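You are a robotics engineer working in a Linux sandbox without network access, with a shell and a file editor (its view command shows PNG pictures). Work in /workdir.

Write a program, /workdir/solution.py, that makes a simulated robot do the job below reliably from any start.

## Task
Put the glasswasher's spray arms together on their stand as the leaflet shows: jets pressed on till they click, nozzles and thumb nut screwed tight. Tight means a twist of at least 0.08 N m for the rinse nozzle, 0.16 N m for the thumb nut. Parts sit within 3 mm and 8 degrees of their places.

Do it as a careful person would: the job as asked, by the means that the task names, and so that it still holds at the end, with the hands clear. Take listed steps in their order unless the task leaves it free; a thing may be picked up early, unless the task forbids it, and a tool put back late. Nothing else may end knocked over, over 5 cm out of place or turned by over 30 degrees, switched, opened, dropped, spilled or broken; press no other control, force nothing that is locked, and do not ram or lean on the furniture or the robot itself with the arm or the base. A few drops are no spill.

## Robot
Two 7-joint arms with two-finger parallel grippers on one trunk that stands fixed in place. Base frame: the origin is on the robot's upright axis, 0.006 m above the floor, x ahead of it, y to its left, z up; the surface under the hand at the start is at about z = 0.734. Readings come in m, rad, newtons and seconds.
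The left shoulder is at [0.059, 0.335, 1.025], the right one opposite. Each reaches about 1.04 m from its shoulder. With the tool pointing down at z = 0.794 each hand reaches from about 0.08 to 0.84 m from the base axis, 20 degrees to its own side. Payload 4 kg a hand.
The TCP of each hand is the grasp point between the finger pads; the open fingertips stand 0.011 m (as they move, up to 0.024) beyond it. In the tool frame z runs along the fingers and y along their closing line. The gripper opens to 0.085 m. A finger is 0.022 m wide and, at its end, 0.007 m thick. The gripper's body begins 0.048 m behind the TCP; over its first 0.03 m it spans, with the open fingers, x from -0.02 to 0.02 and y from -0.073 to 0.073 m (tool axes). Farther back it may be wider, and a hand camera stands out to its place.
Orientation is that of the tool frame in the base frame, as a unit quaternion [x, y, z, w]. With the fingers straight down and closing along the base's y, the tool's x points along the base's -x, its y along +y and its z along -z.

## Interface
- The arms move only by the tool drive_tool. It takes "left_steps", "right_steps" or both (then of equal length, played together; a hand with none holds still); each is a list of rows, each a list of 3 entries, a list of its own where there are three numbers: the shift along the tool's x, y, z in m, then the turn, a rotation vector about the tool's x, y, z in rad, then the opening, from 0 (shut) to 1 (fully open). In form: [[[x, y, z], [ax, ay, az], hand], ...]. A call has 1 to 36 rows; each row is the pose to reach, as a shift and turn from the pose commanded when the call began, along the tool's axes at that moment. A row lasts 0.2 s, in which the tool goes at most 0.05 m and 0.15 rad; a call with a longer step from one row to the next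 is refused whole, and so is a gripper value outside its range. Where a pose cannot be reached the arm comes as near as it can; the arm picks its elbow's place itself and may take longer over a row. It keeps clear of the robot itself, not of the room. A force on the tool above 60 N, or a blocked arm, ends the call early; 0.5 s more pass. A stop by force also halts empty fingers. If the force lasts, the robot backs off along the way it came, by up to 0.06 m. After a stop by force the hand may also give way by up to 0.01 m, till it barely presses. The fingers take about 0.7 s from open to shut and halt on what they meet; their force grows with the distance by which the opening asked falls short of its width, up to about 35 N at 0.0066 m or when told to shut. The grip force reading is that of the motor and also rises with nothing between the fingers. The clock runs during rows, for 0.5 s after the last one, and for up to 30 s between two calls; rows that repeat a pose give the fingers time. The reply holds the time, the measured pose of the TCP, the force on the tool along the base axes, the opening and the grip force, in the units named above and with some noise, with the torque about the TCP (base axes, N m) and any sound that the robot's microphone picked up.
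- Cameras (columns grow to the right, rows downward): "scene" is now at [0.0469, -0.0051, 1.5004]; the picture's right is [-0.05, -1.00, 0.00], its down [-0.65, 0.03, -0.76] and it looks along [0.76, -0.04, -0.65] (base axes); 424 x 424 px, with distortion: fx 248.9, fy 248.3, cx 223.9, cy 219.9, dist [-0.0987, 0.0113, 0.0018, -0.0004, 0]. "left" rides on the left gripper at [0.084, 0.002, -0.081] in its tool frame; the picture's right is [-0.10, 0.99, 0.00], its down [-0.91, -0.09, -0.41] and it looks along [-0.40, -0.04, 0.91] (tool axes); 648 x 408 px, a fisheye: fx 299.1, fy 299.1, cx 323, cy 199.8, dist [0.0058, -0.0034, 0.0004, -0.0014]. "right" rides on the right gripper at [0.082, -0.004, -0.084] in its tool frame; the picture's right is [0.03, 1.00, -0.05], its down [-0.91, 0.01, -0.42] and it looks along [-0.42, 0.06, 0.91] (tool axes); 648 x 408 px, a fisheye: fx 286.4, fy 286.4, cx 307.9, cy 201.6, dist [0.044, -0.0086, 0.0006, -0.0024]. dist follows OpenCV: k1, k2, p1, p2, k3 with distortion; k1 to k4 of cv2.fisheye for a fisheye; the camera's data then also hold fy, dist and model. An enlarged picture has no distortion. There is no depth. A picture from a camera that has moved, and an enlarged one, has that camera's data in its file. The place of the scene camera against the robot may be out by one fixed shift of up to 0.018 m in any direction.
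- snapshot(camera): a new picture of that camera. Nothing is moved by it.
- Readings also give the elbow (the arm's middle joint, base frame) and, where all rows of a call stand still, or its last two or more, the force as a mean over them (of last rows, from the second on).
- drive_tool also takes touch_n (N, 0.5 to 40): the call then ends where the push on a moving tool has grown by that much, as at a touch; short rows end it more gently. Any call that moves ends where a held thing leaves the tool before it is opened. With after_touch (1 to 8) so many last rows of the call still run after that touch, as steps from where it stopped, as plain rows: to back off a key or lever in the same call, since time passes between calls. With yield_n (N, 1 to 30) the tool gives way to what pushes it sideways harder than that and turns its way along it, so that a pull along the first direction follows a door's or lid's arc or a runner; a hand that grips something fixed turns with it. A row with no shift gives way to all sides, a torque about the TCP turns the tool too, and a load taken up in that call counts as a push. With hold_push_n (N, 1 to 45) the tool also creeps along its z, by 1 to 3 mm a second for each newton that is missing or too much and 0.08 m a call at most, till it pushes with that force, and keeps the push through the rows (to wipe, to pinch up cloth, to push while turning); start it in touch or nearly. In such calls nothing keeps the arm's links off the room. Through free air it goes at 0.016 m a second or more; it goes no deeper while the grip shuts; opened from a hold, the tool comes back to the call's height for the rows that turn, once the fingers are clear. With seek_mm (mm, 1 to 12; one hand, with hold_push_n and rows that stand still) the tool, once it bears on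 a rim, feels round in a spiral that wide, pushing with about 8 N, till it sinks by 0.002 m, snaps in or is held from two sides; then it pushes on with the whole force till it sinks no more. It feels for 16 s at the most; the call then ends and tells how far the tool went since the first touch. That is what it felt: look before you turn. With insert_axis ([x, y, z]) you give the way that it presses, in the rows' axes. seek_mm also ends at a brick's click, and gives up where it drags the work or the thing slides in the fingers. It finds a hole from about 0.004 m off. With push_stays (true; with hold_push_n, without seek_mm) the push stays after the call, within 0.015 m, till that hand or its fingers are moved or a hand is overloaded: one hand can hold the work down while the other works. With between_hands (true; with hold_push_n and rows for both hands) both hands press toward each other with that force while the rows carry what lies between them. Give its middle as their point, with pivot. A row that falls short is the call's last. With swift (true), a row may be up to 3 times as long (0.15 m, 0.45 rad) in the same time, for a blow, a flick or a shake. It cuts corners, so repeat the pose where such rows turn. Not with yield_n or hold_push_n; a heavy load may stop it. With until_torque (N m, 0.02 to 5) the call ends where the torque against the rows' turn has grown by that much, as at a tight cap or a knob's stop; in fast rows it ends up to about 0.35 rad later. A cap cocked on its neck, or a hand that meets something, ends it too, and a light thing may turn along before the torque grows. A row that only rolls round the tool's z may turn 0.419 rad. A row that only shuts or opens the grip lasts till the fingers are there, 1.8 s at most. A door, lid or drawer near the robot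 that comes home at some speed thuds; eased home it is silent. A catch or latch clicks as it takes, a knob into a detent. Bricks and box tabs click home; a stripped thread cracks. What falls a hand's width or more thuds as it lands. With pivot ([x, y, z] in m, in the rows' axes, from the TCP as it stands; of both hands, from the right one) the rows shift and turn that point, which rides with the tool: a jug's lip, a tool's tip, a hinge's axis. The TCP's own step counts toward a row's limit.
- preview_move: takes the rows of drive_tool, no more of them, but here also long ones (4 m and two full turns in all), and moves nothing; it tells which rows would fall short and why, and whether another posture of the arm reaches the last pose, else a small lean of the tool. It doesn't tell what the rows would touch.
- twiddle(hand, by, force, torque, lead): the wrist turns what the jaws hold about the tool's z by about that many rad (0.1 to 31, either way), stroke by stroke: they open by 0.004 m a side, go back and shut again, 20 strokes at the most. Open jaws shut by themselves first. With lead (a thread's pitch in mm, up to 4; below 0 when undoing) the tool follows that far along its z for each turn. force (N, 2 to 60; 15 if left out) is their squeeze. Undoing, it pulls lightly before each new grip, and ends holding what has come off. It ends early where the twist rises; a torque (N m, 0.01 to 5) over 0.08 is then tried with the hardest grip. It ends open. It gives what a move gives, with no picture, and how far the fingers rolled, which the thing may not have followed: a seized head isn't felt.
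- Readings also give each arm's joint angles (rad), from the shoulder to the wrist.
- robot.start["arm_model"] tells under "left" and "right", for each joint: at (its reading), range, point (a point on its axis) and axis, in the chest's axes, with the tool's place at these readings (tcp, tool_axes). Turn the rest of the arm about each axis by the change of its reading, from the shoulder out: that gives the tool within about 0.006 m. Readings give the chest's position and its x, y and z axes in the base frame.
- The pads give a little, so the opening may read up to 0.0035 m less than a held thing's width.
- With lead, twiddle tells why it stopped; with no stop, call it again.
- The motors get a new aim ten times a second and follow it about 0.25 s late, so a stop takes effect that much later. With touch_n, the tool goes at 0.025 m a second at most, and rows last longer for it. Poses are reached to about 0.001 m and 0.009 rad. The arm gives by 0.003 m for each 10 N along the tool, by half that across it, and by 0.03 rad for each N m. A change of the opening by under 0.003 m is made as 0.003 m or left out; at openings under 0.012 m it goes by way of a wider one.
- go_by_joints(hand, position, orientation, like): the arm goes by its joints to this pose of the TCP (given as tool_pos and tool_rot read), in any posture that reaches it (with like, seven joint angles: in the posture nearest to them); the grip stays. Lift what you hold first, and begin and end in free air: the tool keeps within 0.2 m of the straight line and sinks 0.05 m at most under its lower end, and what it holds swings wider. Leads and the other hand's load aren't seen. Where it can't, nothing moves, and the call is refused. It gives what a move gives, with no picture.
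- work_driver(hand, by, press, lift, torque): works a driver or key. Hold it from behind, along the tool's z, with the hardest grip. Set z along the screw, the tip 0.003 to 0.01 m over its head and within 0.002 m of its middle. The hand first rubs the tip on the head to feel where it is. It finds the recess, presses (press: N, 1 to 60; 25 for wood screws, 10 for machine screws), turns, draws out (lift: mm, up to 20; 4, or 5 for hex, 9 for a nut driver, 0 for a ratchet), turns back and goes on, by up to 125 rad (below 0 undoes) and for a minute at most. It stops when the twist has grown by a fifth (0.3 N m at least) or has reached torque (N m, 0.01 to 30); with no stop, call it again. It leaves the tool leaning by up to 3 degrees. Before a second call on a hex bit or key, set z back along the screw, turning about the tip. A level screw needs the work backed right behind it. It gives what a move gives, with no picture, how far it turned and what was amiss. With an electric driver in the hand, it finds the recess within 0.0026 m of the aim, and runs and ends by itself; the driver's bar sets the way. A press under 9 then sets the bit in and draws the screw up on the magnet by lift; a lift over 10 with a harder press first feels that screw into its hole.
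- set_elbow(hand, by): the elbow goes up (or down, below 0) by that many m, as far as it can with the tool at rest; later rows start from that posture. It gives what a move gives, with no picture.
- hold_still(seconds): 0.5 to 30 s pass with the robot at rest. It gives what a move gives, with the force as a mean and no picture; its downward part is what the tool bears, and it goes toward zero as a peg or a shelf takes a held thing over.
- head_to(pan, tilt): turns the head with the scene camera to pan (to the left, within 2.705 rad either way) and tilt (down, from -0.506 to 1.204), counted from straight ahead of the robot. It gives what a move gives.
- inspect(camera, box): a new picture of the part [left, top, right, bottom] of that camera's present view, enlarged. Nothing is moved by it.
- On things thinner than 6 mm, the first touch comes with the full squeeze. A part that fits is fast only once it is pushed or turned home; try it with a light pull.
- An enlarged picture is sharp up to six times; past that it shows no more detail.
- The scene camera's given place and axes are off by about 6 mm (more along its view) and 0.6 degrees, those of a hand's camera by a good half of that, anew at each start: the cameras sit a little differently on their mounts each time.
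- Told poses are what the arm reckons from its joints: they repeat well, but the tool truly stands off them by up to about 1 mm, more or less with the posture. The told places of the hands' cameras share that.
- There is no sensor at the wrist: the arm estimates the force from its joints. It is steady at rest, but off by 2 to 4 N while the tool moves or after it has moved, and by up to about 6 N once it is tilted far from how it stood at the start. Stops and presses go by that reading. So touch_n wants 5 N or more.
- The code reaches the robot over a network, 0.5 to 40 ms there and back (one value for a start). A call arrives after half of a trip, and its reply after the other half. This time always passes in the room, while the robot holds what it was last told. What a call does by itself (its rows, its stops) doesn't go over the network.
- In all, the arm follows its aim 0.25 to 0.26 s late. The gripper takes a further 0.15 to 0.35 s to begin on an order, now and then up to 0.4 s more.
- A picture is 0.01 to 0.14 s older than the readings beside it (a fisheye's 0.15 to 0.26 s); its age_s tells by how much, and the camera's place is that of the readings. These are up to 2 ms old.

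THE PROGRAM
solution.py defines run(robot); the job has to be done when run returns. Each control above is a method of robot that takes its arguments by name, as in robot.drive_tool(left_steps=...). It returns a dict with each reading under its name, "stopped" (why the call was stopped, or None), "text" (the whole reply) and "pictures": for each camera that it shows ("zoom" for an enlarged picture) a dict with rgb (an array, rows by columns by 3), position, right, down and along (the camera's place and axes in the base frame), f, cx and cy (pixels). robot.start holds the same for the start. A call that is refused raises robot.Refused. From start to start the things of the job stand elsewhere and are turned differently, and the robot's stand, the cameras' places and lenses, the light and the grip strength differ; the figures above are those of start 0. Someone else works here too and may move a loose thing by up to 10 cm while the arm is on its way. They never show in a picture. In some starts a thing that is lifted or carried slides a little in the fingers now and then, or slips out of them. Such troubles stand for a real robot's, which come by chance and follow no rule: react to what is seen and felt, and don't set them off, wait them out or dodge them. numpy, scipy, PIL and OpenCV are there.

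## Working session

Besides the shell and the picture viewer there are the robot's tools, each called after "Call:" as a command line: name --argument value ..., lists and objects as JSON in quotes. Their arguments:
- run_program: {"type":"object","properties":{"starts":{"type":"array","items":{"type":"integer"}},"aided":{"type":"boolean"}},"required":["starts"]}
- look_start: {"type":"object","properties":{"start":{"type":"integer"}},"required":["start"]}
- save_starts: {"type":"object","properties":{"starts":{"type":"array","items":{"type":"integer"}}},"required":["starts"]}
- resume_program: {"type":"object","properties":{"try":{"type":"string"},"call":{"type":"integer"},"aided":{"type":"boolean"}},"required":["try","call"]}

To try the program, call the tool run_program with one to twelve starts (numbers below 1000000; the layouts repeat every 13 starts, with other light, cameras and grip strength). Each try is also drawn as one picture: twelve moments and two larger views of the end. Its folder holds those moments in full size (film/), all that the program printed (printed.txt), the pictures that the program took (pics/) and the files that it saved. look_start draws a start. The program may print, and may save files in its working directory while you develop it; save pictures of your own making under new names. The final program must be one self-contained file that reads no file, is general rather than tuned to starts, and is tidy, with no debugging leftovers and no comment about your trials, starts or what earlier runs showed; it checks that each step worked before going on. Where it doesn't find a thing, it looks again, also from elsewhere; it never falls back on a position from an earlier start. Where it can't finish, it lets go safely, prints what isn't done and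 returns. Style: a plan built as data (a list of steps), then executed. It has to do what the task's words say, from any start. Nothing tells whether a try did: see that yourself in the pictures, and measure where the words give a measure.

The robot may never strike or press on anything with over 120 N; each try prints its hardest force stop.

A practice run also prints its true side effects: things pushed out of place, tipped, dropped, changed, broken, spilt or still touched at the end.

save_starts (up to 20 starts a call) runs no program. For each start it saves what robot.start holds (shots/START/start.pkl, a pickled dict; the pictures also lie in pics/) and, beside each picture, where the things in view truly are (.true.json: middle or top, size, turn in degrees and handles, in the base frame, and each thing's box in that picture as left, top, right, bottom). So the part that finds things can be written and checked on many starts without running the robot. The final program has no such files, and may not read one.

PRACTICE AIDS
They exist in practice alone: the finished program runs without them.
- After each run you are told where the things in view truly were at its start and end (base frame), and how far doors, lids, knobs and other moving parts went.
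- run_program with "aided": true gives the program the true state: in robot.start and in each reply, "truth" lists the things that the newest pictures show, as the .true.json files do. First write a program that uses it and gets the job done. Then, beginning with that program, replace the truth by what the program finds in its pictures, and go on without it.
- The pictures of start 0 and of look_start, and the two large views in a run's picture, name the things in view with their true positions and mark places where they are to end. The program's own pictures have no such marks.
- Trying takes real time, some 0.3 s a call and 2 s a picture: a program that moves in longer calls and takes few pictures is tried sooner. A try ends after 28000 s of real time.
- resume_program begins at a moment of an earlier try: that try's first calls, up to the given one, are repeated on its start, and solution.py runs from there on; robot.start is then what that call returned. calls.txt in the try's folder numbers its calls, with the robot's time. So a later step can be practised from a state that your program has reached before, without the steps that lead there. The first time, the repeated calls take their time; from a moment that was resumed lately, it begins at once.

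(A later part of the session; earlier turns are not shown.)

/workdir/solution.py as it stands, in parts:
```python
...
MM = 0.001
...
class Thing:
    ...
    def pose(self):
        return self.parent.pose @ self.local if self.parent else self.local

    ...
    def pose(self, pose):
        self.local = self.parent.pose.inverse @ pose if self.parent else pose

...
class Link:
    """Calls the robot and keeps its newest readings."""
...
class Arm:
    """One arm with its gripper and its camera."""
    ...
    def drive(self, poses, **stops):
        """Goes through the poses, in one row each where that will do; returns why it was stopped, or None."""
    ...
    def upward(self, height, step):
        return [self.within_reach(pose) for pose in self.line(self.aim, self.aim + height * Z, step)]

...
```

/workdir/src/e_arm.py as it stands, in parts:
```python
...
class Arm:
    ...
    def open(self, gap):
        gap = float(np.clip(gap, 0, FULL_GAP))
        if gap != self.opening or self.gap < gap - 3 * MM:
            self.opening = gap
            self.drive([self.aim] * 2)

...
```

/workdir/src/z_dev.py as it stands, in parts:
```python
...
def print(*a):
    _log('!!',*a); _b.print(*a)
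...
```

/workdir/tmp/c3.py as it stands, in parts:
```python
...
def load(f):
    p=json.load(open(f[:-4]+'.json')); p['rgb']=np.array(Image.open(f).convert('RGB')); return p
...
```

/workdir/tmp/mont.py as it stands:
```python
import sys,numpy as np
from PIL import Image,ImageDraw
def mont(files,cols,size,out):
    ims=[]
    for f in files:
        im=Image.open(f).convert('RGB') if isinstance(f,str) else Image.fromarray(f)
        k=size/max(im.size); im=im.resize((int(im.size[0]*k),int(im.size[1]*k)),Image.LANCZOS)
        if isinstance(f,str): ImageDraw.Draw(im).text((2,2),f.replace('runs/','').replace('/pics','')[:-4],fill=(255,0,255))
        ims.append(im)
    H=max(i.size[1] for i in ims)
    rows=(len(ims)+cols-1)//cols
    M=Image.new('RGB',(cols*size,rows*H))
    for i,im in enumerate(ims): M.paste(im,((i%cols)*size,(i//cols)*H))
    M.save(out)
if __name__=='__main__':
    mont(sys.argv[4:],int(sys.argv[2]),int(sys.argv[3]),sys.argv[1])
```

```bash
cd /workdir; cat src/z_dev.py | head -130; grep -h -i "size" runs/051_start5*/log.txt | head
```

```text
# ================= development harness =================
import builtins as _b, pickle as _pk, time as _tm, traceback as _tb, sys as _sys, base64 as _b64, zlib as _zl
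np.set_printoptions(precision=4,suppress=True,linewidth=200)
_D=dict(n=0,truth={},rec=[],log=None,job=None,t=0,fresh=[])
_NAMES={'stand':'spindle stand','bush':'bearing bush','sleeve':'spacer sleeve','nut':'thumb nut','jet':'wash jet','nozzle':'rinse nozzle','wash arm':'wash arm','rinse arm':'rinse arm'}
def _log(*a):
    if _D['log']: _b.print(*a,file=_D['log'],flush=True)
def print(*a):
    _log('!!',*a); _b.print(*a)
def _r(v,k=1,n=1): return '['+' '.join(f'{x*k:.{n}f}' for x in np.ravel(v))+']'
class _Rec:
    def __init__(s,robot): s._r=robot; s.start=robot.start; s.Refused=robot.Refused; s._keep('start',{},robot.start)
    def _keep(s,name,kw,r):
        e={k:v for k,v in r.items() if k not in('pictures','text')}
        e['pictures']={c:{k:(v if k!='rgb' else None) for k,v in p.items()} for c,p in (r.get('pictures') or {}).items()}
        _D['rec'].append((name,kw,e))
        if r.get('truth'): _D['fresh']=r['truth']
    def __getattr__(s,name):
        def f(**kw):
            _D['n']+=1
            try: r=getattr(s._r,name)(**kw)
            except s.Refused as e:
                _log(f' #{_D["n"]} {name} REFUSED {e}'); _D['rec'].append((name,kw,str(e))); raise
            s._keep(name,kw,r)
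            if 't' in r:
                _D['t']=r['t']; h=kw.get('hand') or ('left' if 'left_steps' in kw else 'right')
                opt={k:v for k,v in kw.items() if k not in('left_steps','right_steps','hand','position','orientation','like','insert_axis')}
                ex={k:r[k] for k in('heard','fingers rolled','strokes') if r.get(k) is not None}
                q=r[h+'_joint angles']
                _log(f' #{_D["n"]} {name[:5]} {h[0]} n={len(kw.get(h+"_steps",[]))} t={r["t"]:.0f} p={_r(r[h+"_tool_pos"],1000)} F={_r(r[h+"_contact_force"],1,0)} gap={r[h+"_finger_gap"]*1000:.1f} q3={q[2]:.2f} q4={q[3]:.2f} q7={q[6]:.1f} ey={r[h+"_elbow"][1]:.2f}',opt or '',ex or '',str(r['stopped'] or '')[:90])
            else: _log(f' #{_D["n"]} {name}',kw.get('box',''))
            return r
        return f
def _vs(thing):
    c=[t for t in _D['fresh'] if t['name']==_NAMES[thing.kind.name]]
    if not c: return ''
    h={'wash arm':27/24,'rinse arm':22/20}.get(thing.kind.name,1)*thing.kind.height
    m=thing.pose@(h/2*Z); t=min(c,key=lambda t:norm(np.array(t['centre'])-m))
    y='' if thing.kind.round else f' yaw {np.degrees(wrap(thing.pose.yaw-np.radians(t["yaw"]),np.pi)):.1f}'
    return f'{thing.kind.name} err{_r(m-t["centre"],1000)}{y} tilt {np.degrees(np.arccos(min(1,thing.pose.R[2,2]))):.1f}/{t["tilt"]}'
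def _gs(g):
    if not g.arm: return 'none'
    a,b=g.start@g.hold.pose,g.goal@g.hold.pose; L=lambda p:math.asin(p.R[2,0])
    return f'{g.cost:.1f} {g.arm.side} lean {L(a):.2f}->{L(b):.2f} at {_r(g.hold.pose.p,1000,0)} twist {g.arm.twist(a):.2f}->{g.arm.twist(b):.2f} stretch {g.arm.stretch(a):.3f}->{g.arm.stretch(b):.3f} tilt {g.part.tilt:.1f}->{math.acos(min(1,g.goal.R[2,2])):.1f}'
def _after(cls,name,fn):
    old=getattr(cls,name)
    def new(self,*a,**k):
        r=old(self,*a,**k); _log('   ',name,fn(self,r,*a)); return r
    setattr(cls,name,new)
_search=search
def search(*a,**k):
    r=_search(*a,**k); who=_sys._getframe(1).f_code.co_name
    if who not in('candidates','<listcomp>','<genexpr>'): _log('      search',who,_r([s for s,_ in r],1,2))
    return r
_after(Bench,'candidates',lambda s,r,v,core,shape,col,*a:f'{col} r={norm(core.edges[:,0,:2]).max()*1000:.0f} '+' '.join(f'{x:.2f}' for x,_ in r))
_rs=Bench.resting
def _rs2(s,v,k,p,t):
    r=_rs(s,v,k,p,t); _D.setdefault('rs',[]).append(f'{k.name[:3]}{t:.1f}:{r[0]:.2f}'.replace('0.','.')); return r
Bench.resting=_rs2
_after(Bench,'identify',lambda s,r,*a:f'{r[0]:.2f} {_vs(r[1]) or r[1].kind.name} {_r(r[1].middle,1000,0)} | '+' '.join(_D.pop('rs')))
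_after(Bench,'make_out_arm',lambda s,r,*a:f'{r[0]:.2f} {_vs(r[1]) or r[1].kind.name} tilt {r[1].tilt:.2f}')
_after(Bench,'check_loose',lambda s,r,p,*a:_vs(p))
_held=Bench.check_held
def _ch(s,p,v,*a):
    l=p.local; r=_held(s,p,v,*a); d=l.inverse@p.local
    _log('    check_held',f'{match([v],p.kind.shape,p.pose):.2f} d{_r(d@(p.kind.height/2*Z)-p.kind.height/2*Z,1000)} r{_r(np.degrees(turn_vector(d.R)))}',_vs(p)); return r
Bench.check_held=_ch
_after(Bench,'track',lambda s,r,*a:f'{_r(s.stand.pose.p,1000)} {np.degrees(s.stand.pose.yaw):.1f} '+'; '.join((f'rel {np.degrees(wrap(t.local.yaw,np.pi)):.1f} ' if t.parent else '')+_vs(t) for t in s.fitted.values() if not t.kind.round))
_after(Bench,'find_stand',lambda s,r,*a:r and _vs(s.stand))
_after(Bench,'sight',lambda s,r,t,p,*a:f'{_r(r,1000)} moved {_r(r-p,1000)}')
_after(Bench,'heights_on',lambda s,r,seat,*a:_r(r,1000)+(_vs(s.fitted[seat.name]) if seat.name in s.fitted else ''))
_after(Mover,'calibrate',lambda s,r,arm,name,*a:f'{arm.side} {name} {_r(arm.mount.R@arm.mount_error.p,1000)} {_r(np.degrees(turn_vector(arm.mount_error.R)),1,2)} size {s.bench.size*1000:.4f} table {s.bench.table:.4f}')
_after(Mover,'choose_grasp',lambda s,r,*a:_gs(r))
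_after(Job,'outline_tray',lambda s,r,arm,i:f'{_r(s.bench.trays[i].mean(0),1000,0)} {_r(norm(np.diff(s.bench.trays[i],axis=0))[:2],1000,0)}')
_after(Mover,'choose_stance',lambda s,r,*a:f'{r[0].side} lean {math.acos(min(1,-r[1].R[2,2])):.2f} swing {r[2]:.1f}')
def _py(thing):
    c=[t for t in _D['fresh'] if t['name']==_NAMES[thing.kind.name]]
    return c and (lambda t:f"{_r(t['centre'],1000)} yaw {t['yaw']} tilt {t['tilt']}")(min(c,key=lambda t:norm(np.array(t['centre'])-thing.middle)))
_after(Job,'stroke',lambda s,r,arm,p,*a:f'{_py(p)} | {_py(p.parent)} q3 {arm.reading("joint angles")[2]:.2f}')
def _tw(s,r,arm,p,axis,*a):
    a,b=[e for _,_,e in _D['rec'][-3:-1]]; d=lambda k:np.array(a[arm.side+k])-b[arm.side+k]
    return f'{r:.2f} dT {d("_ft_torque")[2]:.2f} dF {np.cross(d("_contact_force"),axis-s.bench.stand.pose.p)[2]:.2f} grip {a[arm.side+"_gripper_force"]} {_py(p)} | {_py(p.parent)}'
_after(Job,'try_twist',_tw)
_after(Job,'offer',lambda s,r,arm,seat,yaw,aside:f'{seat.name} aside {_r(aside,1000)} depth {(r[1]-arm.held.pose.p[2])*1000:.1f} foot {arm.held.pose.p[2]*1000:.1f} lag {arm.lag*1000:.1f} {_py(arm.held)}')
def _hf(s,r,way):
    a,b=[np.array(e[s.side+'_tool_pos']) for _,_,e in _D['rec'][-3:-1]]; return f'{r} {(b-a)@way*1000:.1f} {_py(s.held)}'
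_after(Arm,'held_from',_hf)
_after(Arm,'unwind',lambda s,r:s.angles)
_after(Job,'press',lambda s,r,arm,*a:f'{r} {_py(s.bench.stand)}')
_after(Mover,'choose_pair',lambda s,r,*a:[(x.side,_r(p.p,1000,0),round(math.asin(p.R[2,0]),2)) for x,p in r])
_after(Mover,'pull_free',lambda s,r,p:_vs(p))
def _state(job):
    b=job.bench; P=lambda p:p and (p.p,p.R)
    names={id(t):n for n,t in b.fitted.items()}
    return dict(arms=[(P(a.mount_error),a.calibrated,a.opening,a.parked,a.rest,a.joint_points,a.joint_axes,P(a.rest_pose),P(a.mount)) for a in job.arms],ahead=job.ahead,
        bench=(b.table,b.size,b.measured,b.trays,None),loose=[(t.kind.name,P(t.pose)) for t in b.loose],
        fitted=[(n,t.kind.name,P(t.local),names.get(id(t.parent)),t.fast) for n,t in b.fitted.items()])
def _restore(job,s):
    b=job.bench; Q=lambda p:p and Pose(*p); job.ahead=s['ahead']
    for a,v in zip(job.arms,s['arms']):
        a.mount_error,a.calibrated,a.opening,a.parked,a.rest,a.joint_points,a.joint_axes,a.rest_pose,a.mount=Q(v[0]),*v[1:7],Q(v[7]),Q(v[8])
    b.table,b.size,b.measured,b.trays,p=s['bench']; b.kit=make_kit(b.size)
    if b.trays: job.mark_area(b.trays)
    b.loose=[Thing(b.kit[k],Q(p)) for k,p in s['loose']]
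    seats={x.name:x for st in PLAN for x in st.arguments if isinstance(x,Seat)}
    for n,k,p,par,*fast in s['fitted']:
        t=b.fitted[n]=Thing(b.kit[k],Q(p)); t.parent=b.fitted.get(par); t.seat=seats.get(n); t.fast=fast[0]; t.seated=True
_carry=carry_out
def carry_out(job,step):
    i=(PLAN+[WITHDRAW]).index(step)
    if _RESUME and i<_RESUME[0]: return True
    if _RESUME and i==_RESUME[0]: _restore(job,_pk.loads(_zl.decompress(_b64.b64decode(_RESUME[1]))))
    if _STOP is not None and i>=_STOP: raise KeyboardInterrupt
    _D['job']=job; _D.setdefault('states',{})[i]=(_D['n'],_state(job))
    _log(f'== {i} {step.words}  (call {_D["n"]}, t {_D["t"]:.0f}, cpu {_tm.process_time():.0f}, wall {_tm.time()-_D["t0"]:.0f})')
    return _carry(job,step)
_run=run
def run(robot,save=True):
    _D['log']=_D['log'] or open('log.txt','w'); _D['t0']=_tm.time()
    try: _run(_Rec(robot))
    except KeyboardInterrupt: pass
    except Exception: _log(_tb.format_exc()[-700:]); _b.print('CRASH')
    _log(f'== end (call {_D["n"]}, t {_D["t"]:.0f}, cpu {_tm.process_time():.0f}, wall {_tm.time()-_D["t0"]:.0f})')
    if save: _pk.dump(dict(rec=_D['rec'],states=_D.get('states'),resume=_RESUME),open('rec.pkl','wb'))
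    calibrate left wash arm [-3.5 3.8 5.7] [0.23 -0.04 -0.01] size 0.9344 table 0.7484
    calibrate right bush [-0.2 2.1 -4.5] [0.44 -0.45 -0.01] size 0.9344 table 0.7484
    calibrate left wash arm [-1.1 1.7 2.0] [-0.11 0.04 0.00] size 1.0258 table 0.7465
    calibrate right bush [-0.0 3.9 -2.9] [0.07 -0.27 0.01] size 1.0258 table 0.7465
    calibrate left wash arm [3.6 -0.5 -0.5] [0.30 -0.24 -0.02] size 0.9630 table 0.7493
    calibrate right bush [0.3 -3.7 0.3] [0.20 0.54 -0.02] size 0.9630 table 0.7493
    calibrate left jet [-2.2 1.6 5.5] [-0.40 0.35 -0.02] size 0.9868 table 0.7437
    calibrate right bush [-0.5 -0.0 -2.3] [0.20 0.21 -0.00] size 0.9868 table 0.7437
```

```bash
cd /workdir && cat > tmp/sz.py <<'EOF'
import glob,re,pickle,numpy as np
rows={}
for f in sorted(glob.glob('runs/0[345]*/log.txt')):
    m=re.findall(r'calibrate (\w+) ([a-z ]+) \[(.*?)\] \[.*?\] size ([\d.]+) table ([\d.]+)',open(f).read())
    if not m: continue
    try: rec=pickle.load(open(f.replace('log.txt','rec.pkl'),'rb'))['rec']
    except Exception: continue
    tr=rec[0][2].get('truth')
    if not tr: continue
    w=[t for t in tr if t['name']=='wash arm']; s=[t for t in tr if t['name']=='spindle stand']
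    if not w or not s: continue
    rows[f.split('_')[1].split('/')[0]]=(m[0][0],m[0][1],m[0][2].split()[2],m[-1][2].split()[2],round(100*(float(m[0][3])/(w[0]['size'][0]/0.2796)-1),1),round(1000*(float(m[0][4])-s[0]['foot_top_z'][0]),1))
for k,v in rows.items(): print(k,*v)
EOF
python3 tmp/sz.py
```

```text
start1 left wash arm -6.7 -6.5 -0.4 1.6
start10 right bush 3.6 3.6 0.7 0.5
start11 left wash arm -4.5 -2.1 -0.2 0.2
start12 left wash arm -3.1 -7.5 0.1 0.1
start13 right bush -3.7 -5.8 1.6 -0.4
start2 left wash arm -0.2 3.2 0.2 -0.7
start3 left wash arm -4.0 2.5 -0.3 -0.8
start4 left wash arm 9.3 -7.0 -0.1 -1.1
start5 right bush -2.4 2.1 2.9 0.4
start6 right bush 2.1 -3.3 0.7 0.0
start7 left wash arm 9.2 -2.0 0.2 0.7
start8 right bush 1.2 1.2 0.5 -0.3
start14 left wash arm 1.6 -7.9 0.3 -0.3
start16 left wash arm 3.6 -2.2 -0.4 -0.9
start18 right bush -4.9 1.7 1.5 -0.2
start23 right bush -3.9 -3.9 0.6 -0.3
start25 left wash arm -8.4 4.0 -0.7 0.2
start26 left wash arm -3.2 -1.4 -0.0 -0.4
start15 left wash arm -0.0 1.9 0.1 -0.6
start17 left wash arm -2.8 -5.4 -0.4 0.2
start19 left jet 1.0 -0.8 1.5 -1.6
start20 left wash arm -4.6 -1.6 -0.2 0.5
start21 right bush -3.0 -3.0 0.6 0.2
start22 right bush -9.3 -9.3 0.1 -0.1
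start24 left wash arm 1.1 -7.5 -0.1 -1.0
start27 left wash arm -1.1 -4.6 -0.1 -0.7
start28 left wash arm 1.1 -0.2 0.1 0.6
start29 left wash arm 1.4 4.6 0.3 -0.1
start30 left wash arm 0.4 1.9 0.2 -0.2
start31 right bush -5.7 1.3 1.8 1.3
start32 left jet 3.1 1.8 0.3 -0.7
start34 right bush 1.3 1.3 0.2 1.4
start35 right bush -1.3 -1.3 0.1 -0.1
start36 right bush -6.4 -6.4 0.6 0.7
start37 left wash arm -10.5 -8.2 0.2 -0.2
start38 left wash arm 2.5 -1.7 0.2 -0.4
start39 left wash arm 10.4 2.6 -0.3 -1.1
start41 left wash arm 2.1 0.5 0.2 -0.4
start47 right bush 0.5 0.5 0.8 0.1
start48 right bush -4.1 -4.1 -0.1 0.2
start53 left wash arm 5.7 -4.5 0.9 -0.6
start55 left wash arm 2.0 -2.9 0.3 -0.5
start57 left wash arm -0.5 0.3 -0.6 0.3
start58 left jet 5.5 -2.3 -0.8 -0.3
start60 right bush -6.4 -6.4 0.9 0.4
start61 right bush -4.1 -4.1 1.3 -0.1
start62 right bush 0.8 0.8 0.3 0.6
```

```bash
cd /workdir
sed -n 100,230p runs/053_start66/calls.txt | awk '{printf "%s %s %s%s | ", $1,$2,substr($4,1,5), (NF>4? " "substr($0,index($0,$5),60):"")}'; echo; ls runs/053_start66/pics | grep png | awk -F_ '$1>100 && $1<240' | tr '\n' ' '; ls runs/053_start66/film
```

```text
100 158.5 drive | 101 158.5 inspe | 102 160.8 drive | 103 160.9 inspe | 104 162.7 drive | 105 163.6 drive | 106 164.5 drive | 107 172.3 drive | 108 180.0 drive | 109 181.1 drive | 110 182.6 drive | 111 185.7 drive | 112 187.4 drive | 113 190.6 drive | 114 190.6 inspe | 115 192.1 drive | 116 195.5 go_by | 117 199.1 go_by | 118 201.1 drive | 119 202.2 go_by | 120 203.4 go_by | 121 204.7 go_by | 122 206.9 drive | 123 208.4 drive | 124 208.4 inspe | 125 209.6 drive | 126 212.3 drive | 127 214.2 drive | 128 215.5 drive | 129 216.8 drive | 130 218.8 drive | 131 220.2 drive | 132 221.9 drive | 133 223.0 drive | 134 225.0 drive |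 135 228.9 go_by | 136 231.8 go_by | 137 233.1 drive | 138 233.1 inspe | 139 235.1 go_by | 140 236.4 drive | 141 236.4 snaps | 142 236.5 inspe | 143 241.9 go_by | 144 244.2 go_by | 145 245.6 drive | 146 246.9 drive | 147 246.9 snaps | 148 246.9 inspe | 149 250.4 inspe | 150 254.3 drive | 151 255.6 go_by | 152 256.8 go_by | 153 258.0 go_by | 154 259.4 go_by | 155 260.5 go_by | 156 262.0 drive | 157 263.3 go_by | 158 264.7 go_by | 159 266.0 go_by | 160 267.3 go_by | 161 268.9 go_by | 162 270.6 go_by | 163 272.4 go_by | 164 274.1 go_by | 165 275.7 go_by | 166 277.0 go_by | 167 278.1 drive | 168 279.4 drive | 169 279.4 inspe | 170 280.6 drive | 171 283.4 drive | 172 285.4 drive | 173 286.7 drive | 174 287.9 drive | 175 289.0 go_by | 176 290.2 go_by | 177 291.3 go_by | 178 296.9 drive | 179 296.9 inspe | 180 299.5 drive | 181 299.5 inspe | 182 301.8 drive | 183 302.8 drive | 184 303.7 drive | 185 311.4 drive | 186 317.9 drive | 187 319.2 drive | 188 322.1 drive | 189 323.6 drive | 190 326.6 drive | 191 326.6 inspe | 192 328.9 drive | 193 337.6 go_by | 194 340.2 go_by | 195 343.6 drive | 196 345.3 drive | 197 345.3 inspe | 198 346.5 drive | 199 348.8 drive | 200 350.3 drive | 201 351.6 drive | 202 355.0 drive | 203 355.1 inspe | 204 357.4 drive | 205 357.4 inspe | 206 359.4 drive | 207 360.3 drive | 208 361.2 drive | 209 364.4 drive | 210 365.1 drive | 211 365.8 drive | 212 366.5 drive | 213 368.4 drive | 214 369.7 drive | 215 370.6 drive | 216 372.8 drive | 217 372.9 inspe | 218 375.2 drive | 219 375.2 inspe | 220 377.2 drive | 221 378.1 drive | 222 379.0 drive | 223 383.0 drive | 224 383.7 drive | 225 384.4 drive | 226 385.1 drive | 227 386.5 drive | 228 387.9 drive | 229 389.8 drive | 230 390.5 drive | 
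101_zoom.png 102_zoom.png 103_zoom.png 104_zoom.png 105_zoom.png 108_zoom.png 115_zoom.png 123_zoom.png 125_zoom.png 138_zoom.png 150_zoom.png 166_zoom.png 169_right.png 170_zoom.png 176_left.png 177_zoom.png 178_zoom.png 200_zoom.png 211_zoom.png 213_zoom.png 225_zoom.png 232_zoom.png 238_zoom.png 00_0s.png
01_46s.png
02_97s.png
03_140s.png
04_232s.png
05_359s.png
06_556s.png
07_725s.png
08_898s.png
09_1052s.png
10_1298s.png
11_1523s.png
```

```bash
cd /workdir && P=runs/053_start66/pics && python3 tmp/mont.py tmp/m66.png 4 400 $P/138_zoom.png $P/150_zoom.png runs/053_start66/film/04_232s.png $P/166_zoom.png $P/177_zoom.png $P/200_zoom.png $P/211_zoom.png $P/213_zoom.png; cat $P/150_zoom.json; echo; cat $P/200_zoom.json; echo; head -3 runs/053_start66/calls.txt; tail -2 runs/053_start66/calls.txt
```

```text
{"position": [0.6855, 0.2991, 0.9325], "right": [-0.2616, -0.9619, -0.0795], "down": [-0.9368, 0.2728, -0.2189], "along": [0.2324, 0.0172, -0.9725], "f": 725.2, "cx": 259.4, "cy": 103.4, "age_s": 0.179}
{"position": [0.6861, 0.2976, 0.9324], "right": [-0.2615, -0.9615, -0.0837], "down": [-0.9376, 0.2737, -0.2146], "along": [0.2292, 0.0224, -0.9731], "f": 726.3, "cx": 259.4, "cy": 106.3, "age_s": 0.184}
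1 0.1 s snapshot
2 8.0 s go_by_joints
3 15.9 s go_by_joints
807 1519.8 s inspect
808 1523.3 s go_by_joints
```

View /workdir/tmp/m66.png

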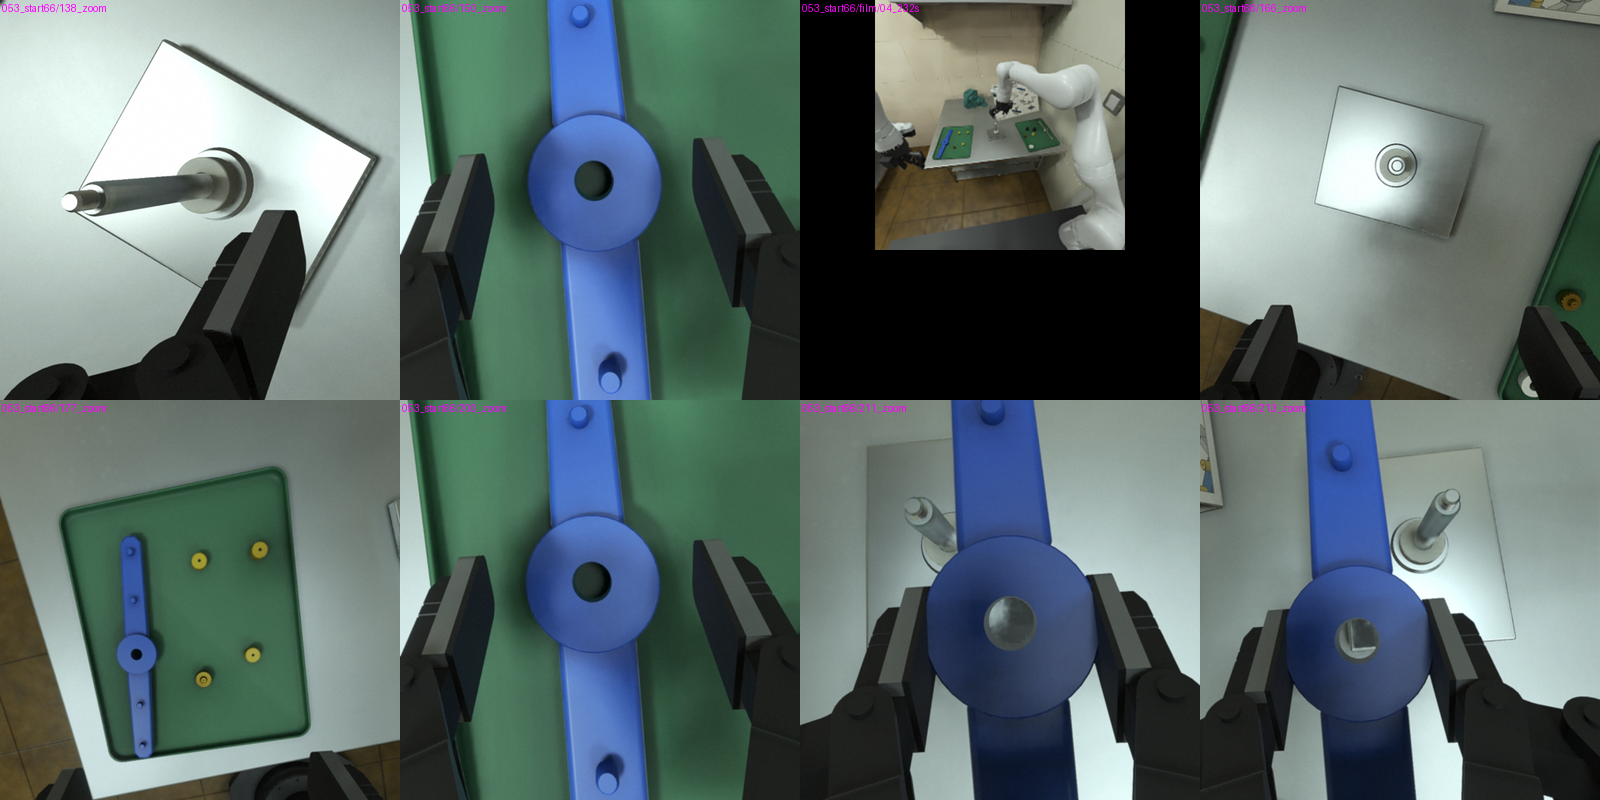

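```bash
cd /workdir && cat src/[a-y]_*.py > solution.py && cat >> solution.py <<'EOF'


def run(robot):
    link = Link(robot)
    arm = Arm(link, 'left')
    def show():
        r = link.readings
        print({k: r[k] for k in r if k.startswith('left') and k != 'left_tool_rot'}, arm.pose.R[:, 2].round(2), r.get('stopped'))
    show()
    arm.opening = 0.0
    robot.snapshot(camera='scene')
    ps = arm.upward(20 * MM, 7 * MM)
    arm.drive(ps + ps[-1:])
    show()
    robot.snapshot(camera='scene')
    robot.snapshot(camera='left')
EOF
```

```text
(no output)
```

Call:
resume_program --try "053_start66" --call 127

```text
start 66: the program ran to its end; ended at 216 s after 5 calls; force stops 0; side effects: spray wash arm is still touched; picture: runs/055_start66/film.png
truly, at the start (base frame, m): spindle stand middle [0.724, -0.079, 0.812], turned -85.0 degrees; bearing bush middle [0.556, -0.306, 0.759], turned 52.0 degrees; wash arm middle [0.679, 0.3, 0.765], turned 169.0 degrees; spacer sleeve middle [0.727, -0.329, 0.767], turned -76.0 degrees; rinse arm middle [0.694, -0.472, 0.763], turned -172.0 degrees; bearing bush middle [0.554, -0.382, 0.759], turned -163.0 degrees; wash jet middle [0.763, 0.207, 0.761], turned -121.0 degrees; wash jet middle [0.671, -0.36, 0.761], turned -62.0 degrees; wash jet middle [0.648, 0.17, 0.761], turned 170.0 degrees; wash jet middle [0.758, 0.141, 0.761], turned 121.0 degrees; rinse nozzle middle [0.658, -0.294, 0.762], turned -162.0 degrees; rinse nozzle middle [0.633, 0.232, 0.762], turned -63.0 degrees; thumb nut middle [0.717, -0.388, 0.762], turned -127.0 degrees; parts tray middle [0.694, 0.234, 0.756], turned -94.0 degrees
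truly, at the end (base frame, m): spindle stand middle [0.724, -0.079, 0.812], turned -85.0 degrees; bearing bush middle [0.556, -0.306, 0.759], turned 52.0 degrees; wash arm middle [0.679, 0.296, 0.765], turned 166.0 degrees; spacer sleeve middle [0.727, -0.329, 0.767], turned -76.0 degrees; rinse arm middle [0.694, -0.472, 0.763], turned -172.0 degrees; bearing bush middle [0.724, -0.079, 0.775], turned -145.0 degrees; wash jet middle [0.763, 0.207, 0.761], turned -121.0 degrees; wash jet middle [0.671, -0.36, 0.761], turned -62.0 degrees; wash jet middle [0.648, 0.17, 0.761], turned 170.0 degrees; wash jet middle [0.758, 0.141, 0.761], turned 121.0 degrees; rinse nozzle middle [0.658, -0.294, 0.762], turned -162.0 degrees; rinse nozzle middle [0.633, 0.232, 0.762], turned -63.0 degrees; thumb nut middle [0.717, -0.388, 0.762], turned -127.0 degrees; parts tray middle [0.694, 0.234, 0.756], turned -94.0 degrees
{'left_tool_pos': [0.6701, 0.3016, 0.778], 'left_contact_force': [-0.6, -0.1, -0.1], 'left_mean force': [-0.61, -0.33, 0.09], 'left_ft_torque': [0.27, -0.05, 0.08], 'left_finger_gap': 0.044, 'left_gripper_force': 40.3, 'left_joint angles': [0.255, 0.843, 0.407, 1.953, -2.232, 0.478, 2.272], 'left_elbow': [0.3669, 0.2559, 1.3031], "left joints allow a turn about the tool's z of": [2.269, -6.283]} [ 0.6  -0.12 -0.79] None
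{'left_tool_pos': [0.6702, 0.3024, 0.8], 'left_contact_force': [-1.7, 1.1, 1.9], 'left_ft_torque': [0.13, -0.14, -0.08], 'left_finger_gap': 0.0, 'left_gripper_force': 18.9, 'left_joint angles': [0.225, 0.787, 0.374, 1.95, -2.145, 0.438, 2.213], 'left_elbow': [0.353, 0.2689, 1.3203], "left joints allow a turn about the tool's z of": [2.269, -6.283]} [ 0.6  -0.13 -0.79] stopped in row 4 (left hand): the held thing left the tool; the commanded pose is now the measured one
```

```bash
cd /workdir && ls runs | tail -3 && ls runs/055_start66/pics runs/055_start66/film && cat runs/055_start66/calls.txt | tail -8 && P=runs/055_start66/pics && python3 tmp/mont.py tmp/m66.png 3 560 $P/*.png
```

```text
053_start74
053_start75
055_start66
runs/055_start66/film:
00_0s.png
01_24s.png
02_39s.png
03_58s.png
04_76s.png
05_89s.png
06_108s.png
07_121s.png
08_148s.png
09_183s.png
10_207s.png
11_216s.png

runs/055_start66/pics:
155_left.json
155_left.png
156_scene.json
156_scene.png
158_scene.json
158_scene.png
159_left.json
159_left.png
125 209.6 s drive_tool
126 212.3 s drive_tool
127 214.2 s drive_tool
128 214.2 s snapshot
129 214.2 s snapshot
130 215.9 s drive_tool
131 215.9 s snapshot
132 215.9 s snapshot
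```

View /workdir/tmp/m66.png

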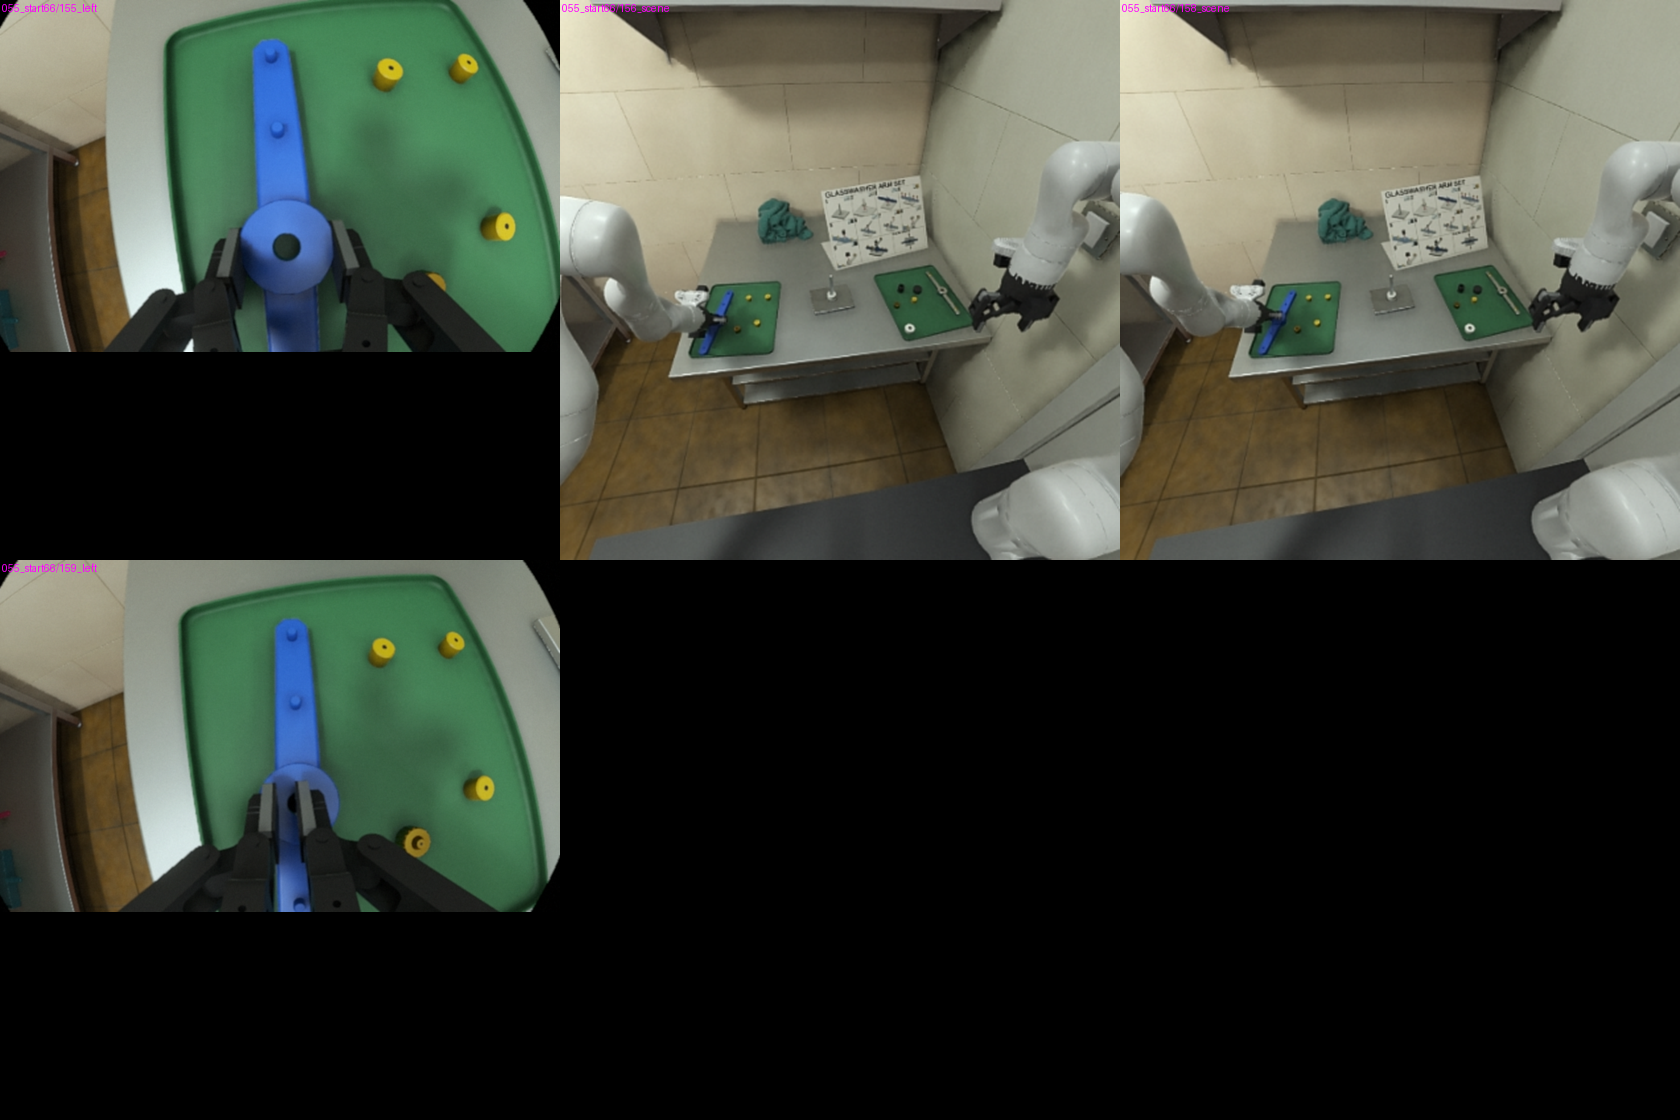

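```bash
cd /workdir && cat > solution.py <<'EOF'
def run(robot):
    r = robot.start
    print({k: r[k] for k in r if k.startswith('left')}, r.get('stopped'))
    robot.snapshot(camera='left')
    robot.head_to(pan=0.6, tilt=0.7)
    robot.hold_still(seconds=0.5)
    robot.snapshot(camera='scene')
EOF
```

```text
(no output)
```

Call:
resume_program --try "053_start66" --call 129

```text
start 66: the program ran to its end; ended at 220 s after 4 calls; force stops 0; side effects: spray wash arm is still touched; picture: runs/056_start66/film.png
truly, at the start (base frame, m): spindle stand middle [0.724, -0.079, 0.812], turned -85.0 degrees; bearing bush middle [0.556, -0.306, 0.759], turned 52.0 degrees; wash arm middle [0.679, 0.3, 0.765], turned 169.0 degrees; spacer sleeve middle [0.727, -0.329, 0.767], turned -76.0 degrees; rinse arm middle [0.694, -0.472, 0.763], turned -172.0 degrees; bearing bush middle [0.554, -0.382, 0.759], turned -163.0 degrees; wash jet middle [0.763, 0.207, 0.761], turned -121.0 degrees; wash jet middle [0.671, -0.36, 0.761], turned -62.0 degrees; wash jet middle [0.648, 0.17, 0.761], turned 170.0 degrees; wash jet middle [0.758, 0.141, 0.761], turned 121.0 degrees; rinse nozzle middle [0.658, -0.294, 0.762], turned -162.0 degrees; rinse nozzle middle [0.633, 0.232, 0.762], turned -63.0 degrees; thumb nut middle [0.717, -0.388, 0.762], turned -127.0 degrees; parts tray middle [0.694, 0.234, 0.756], turned -94.0 degrees
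truly, at the end (base frame, m): spindle stand middle [0.724, -0.079, 0.812], turned -85.0 degrees; bearing bush middle [0.556, -0.306, 0.759], turned 52.0 degrees; wash arm middle [0.68, 0.3, 0.773], turned 172.0 degrees; spacer sleeve middle [0.727, -0.329, 0.767], turned -76.0 degrees; rinse arm middle [0.694, -0.472, 0.763], turned -172.0 degrees; bearing bush middle [0.724, -0.079, 0.775], turned -145.0 degrees; wash jet middle [0.763, 0.207, 0.761], turned -121.0 degrees; wash jet middle [0.671, -0.36, 0.761], turned -62.0 degrees; wash jet middle [0.648, 0.17, 0.761], turned 170.0 degrees; wash jet middle [0.758, 0.141, 0.761], turned 121.0 degrees; rinse nozzle middle [0.658, -0.294, 0.762], turned -162.0 degrees; rinse nozzle middle [0.633, 0.232, 0.762], turned -63.0 degrees; thumb nut middle [0.717, -0.388, 0.762], turned -127.0 degrees; parts tray middle [0.694, 0.234, 0.756], turned -94.0 degrees
{'left_tool_pos': [0.6696, 0.3015, 0.8036], 'left_tool_rot': [0.942, -0.093, 0.321, 0.032], 'left_contact_force': [-1.3, -0.3, -2.7], 'left_mean force': [-1.25, -0.32, -2.64], 'left_ft_torque': [0.11, -0.34, 0.08], 'left_finger_gap': 0.044, 'left_gripper_force': 39.9, 'left_joint angles': [0.234, 0.775, 0.372, 1.95, -2.136, 0.414, 2.201], 'left_elbow': [0.3489, 0.2669, 1.3241], "left joints allow a turn about the tool's z of": [2.269, -6.283]} None
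```

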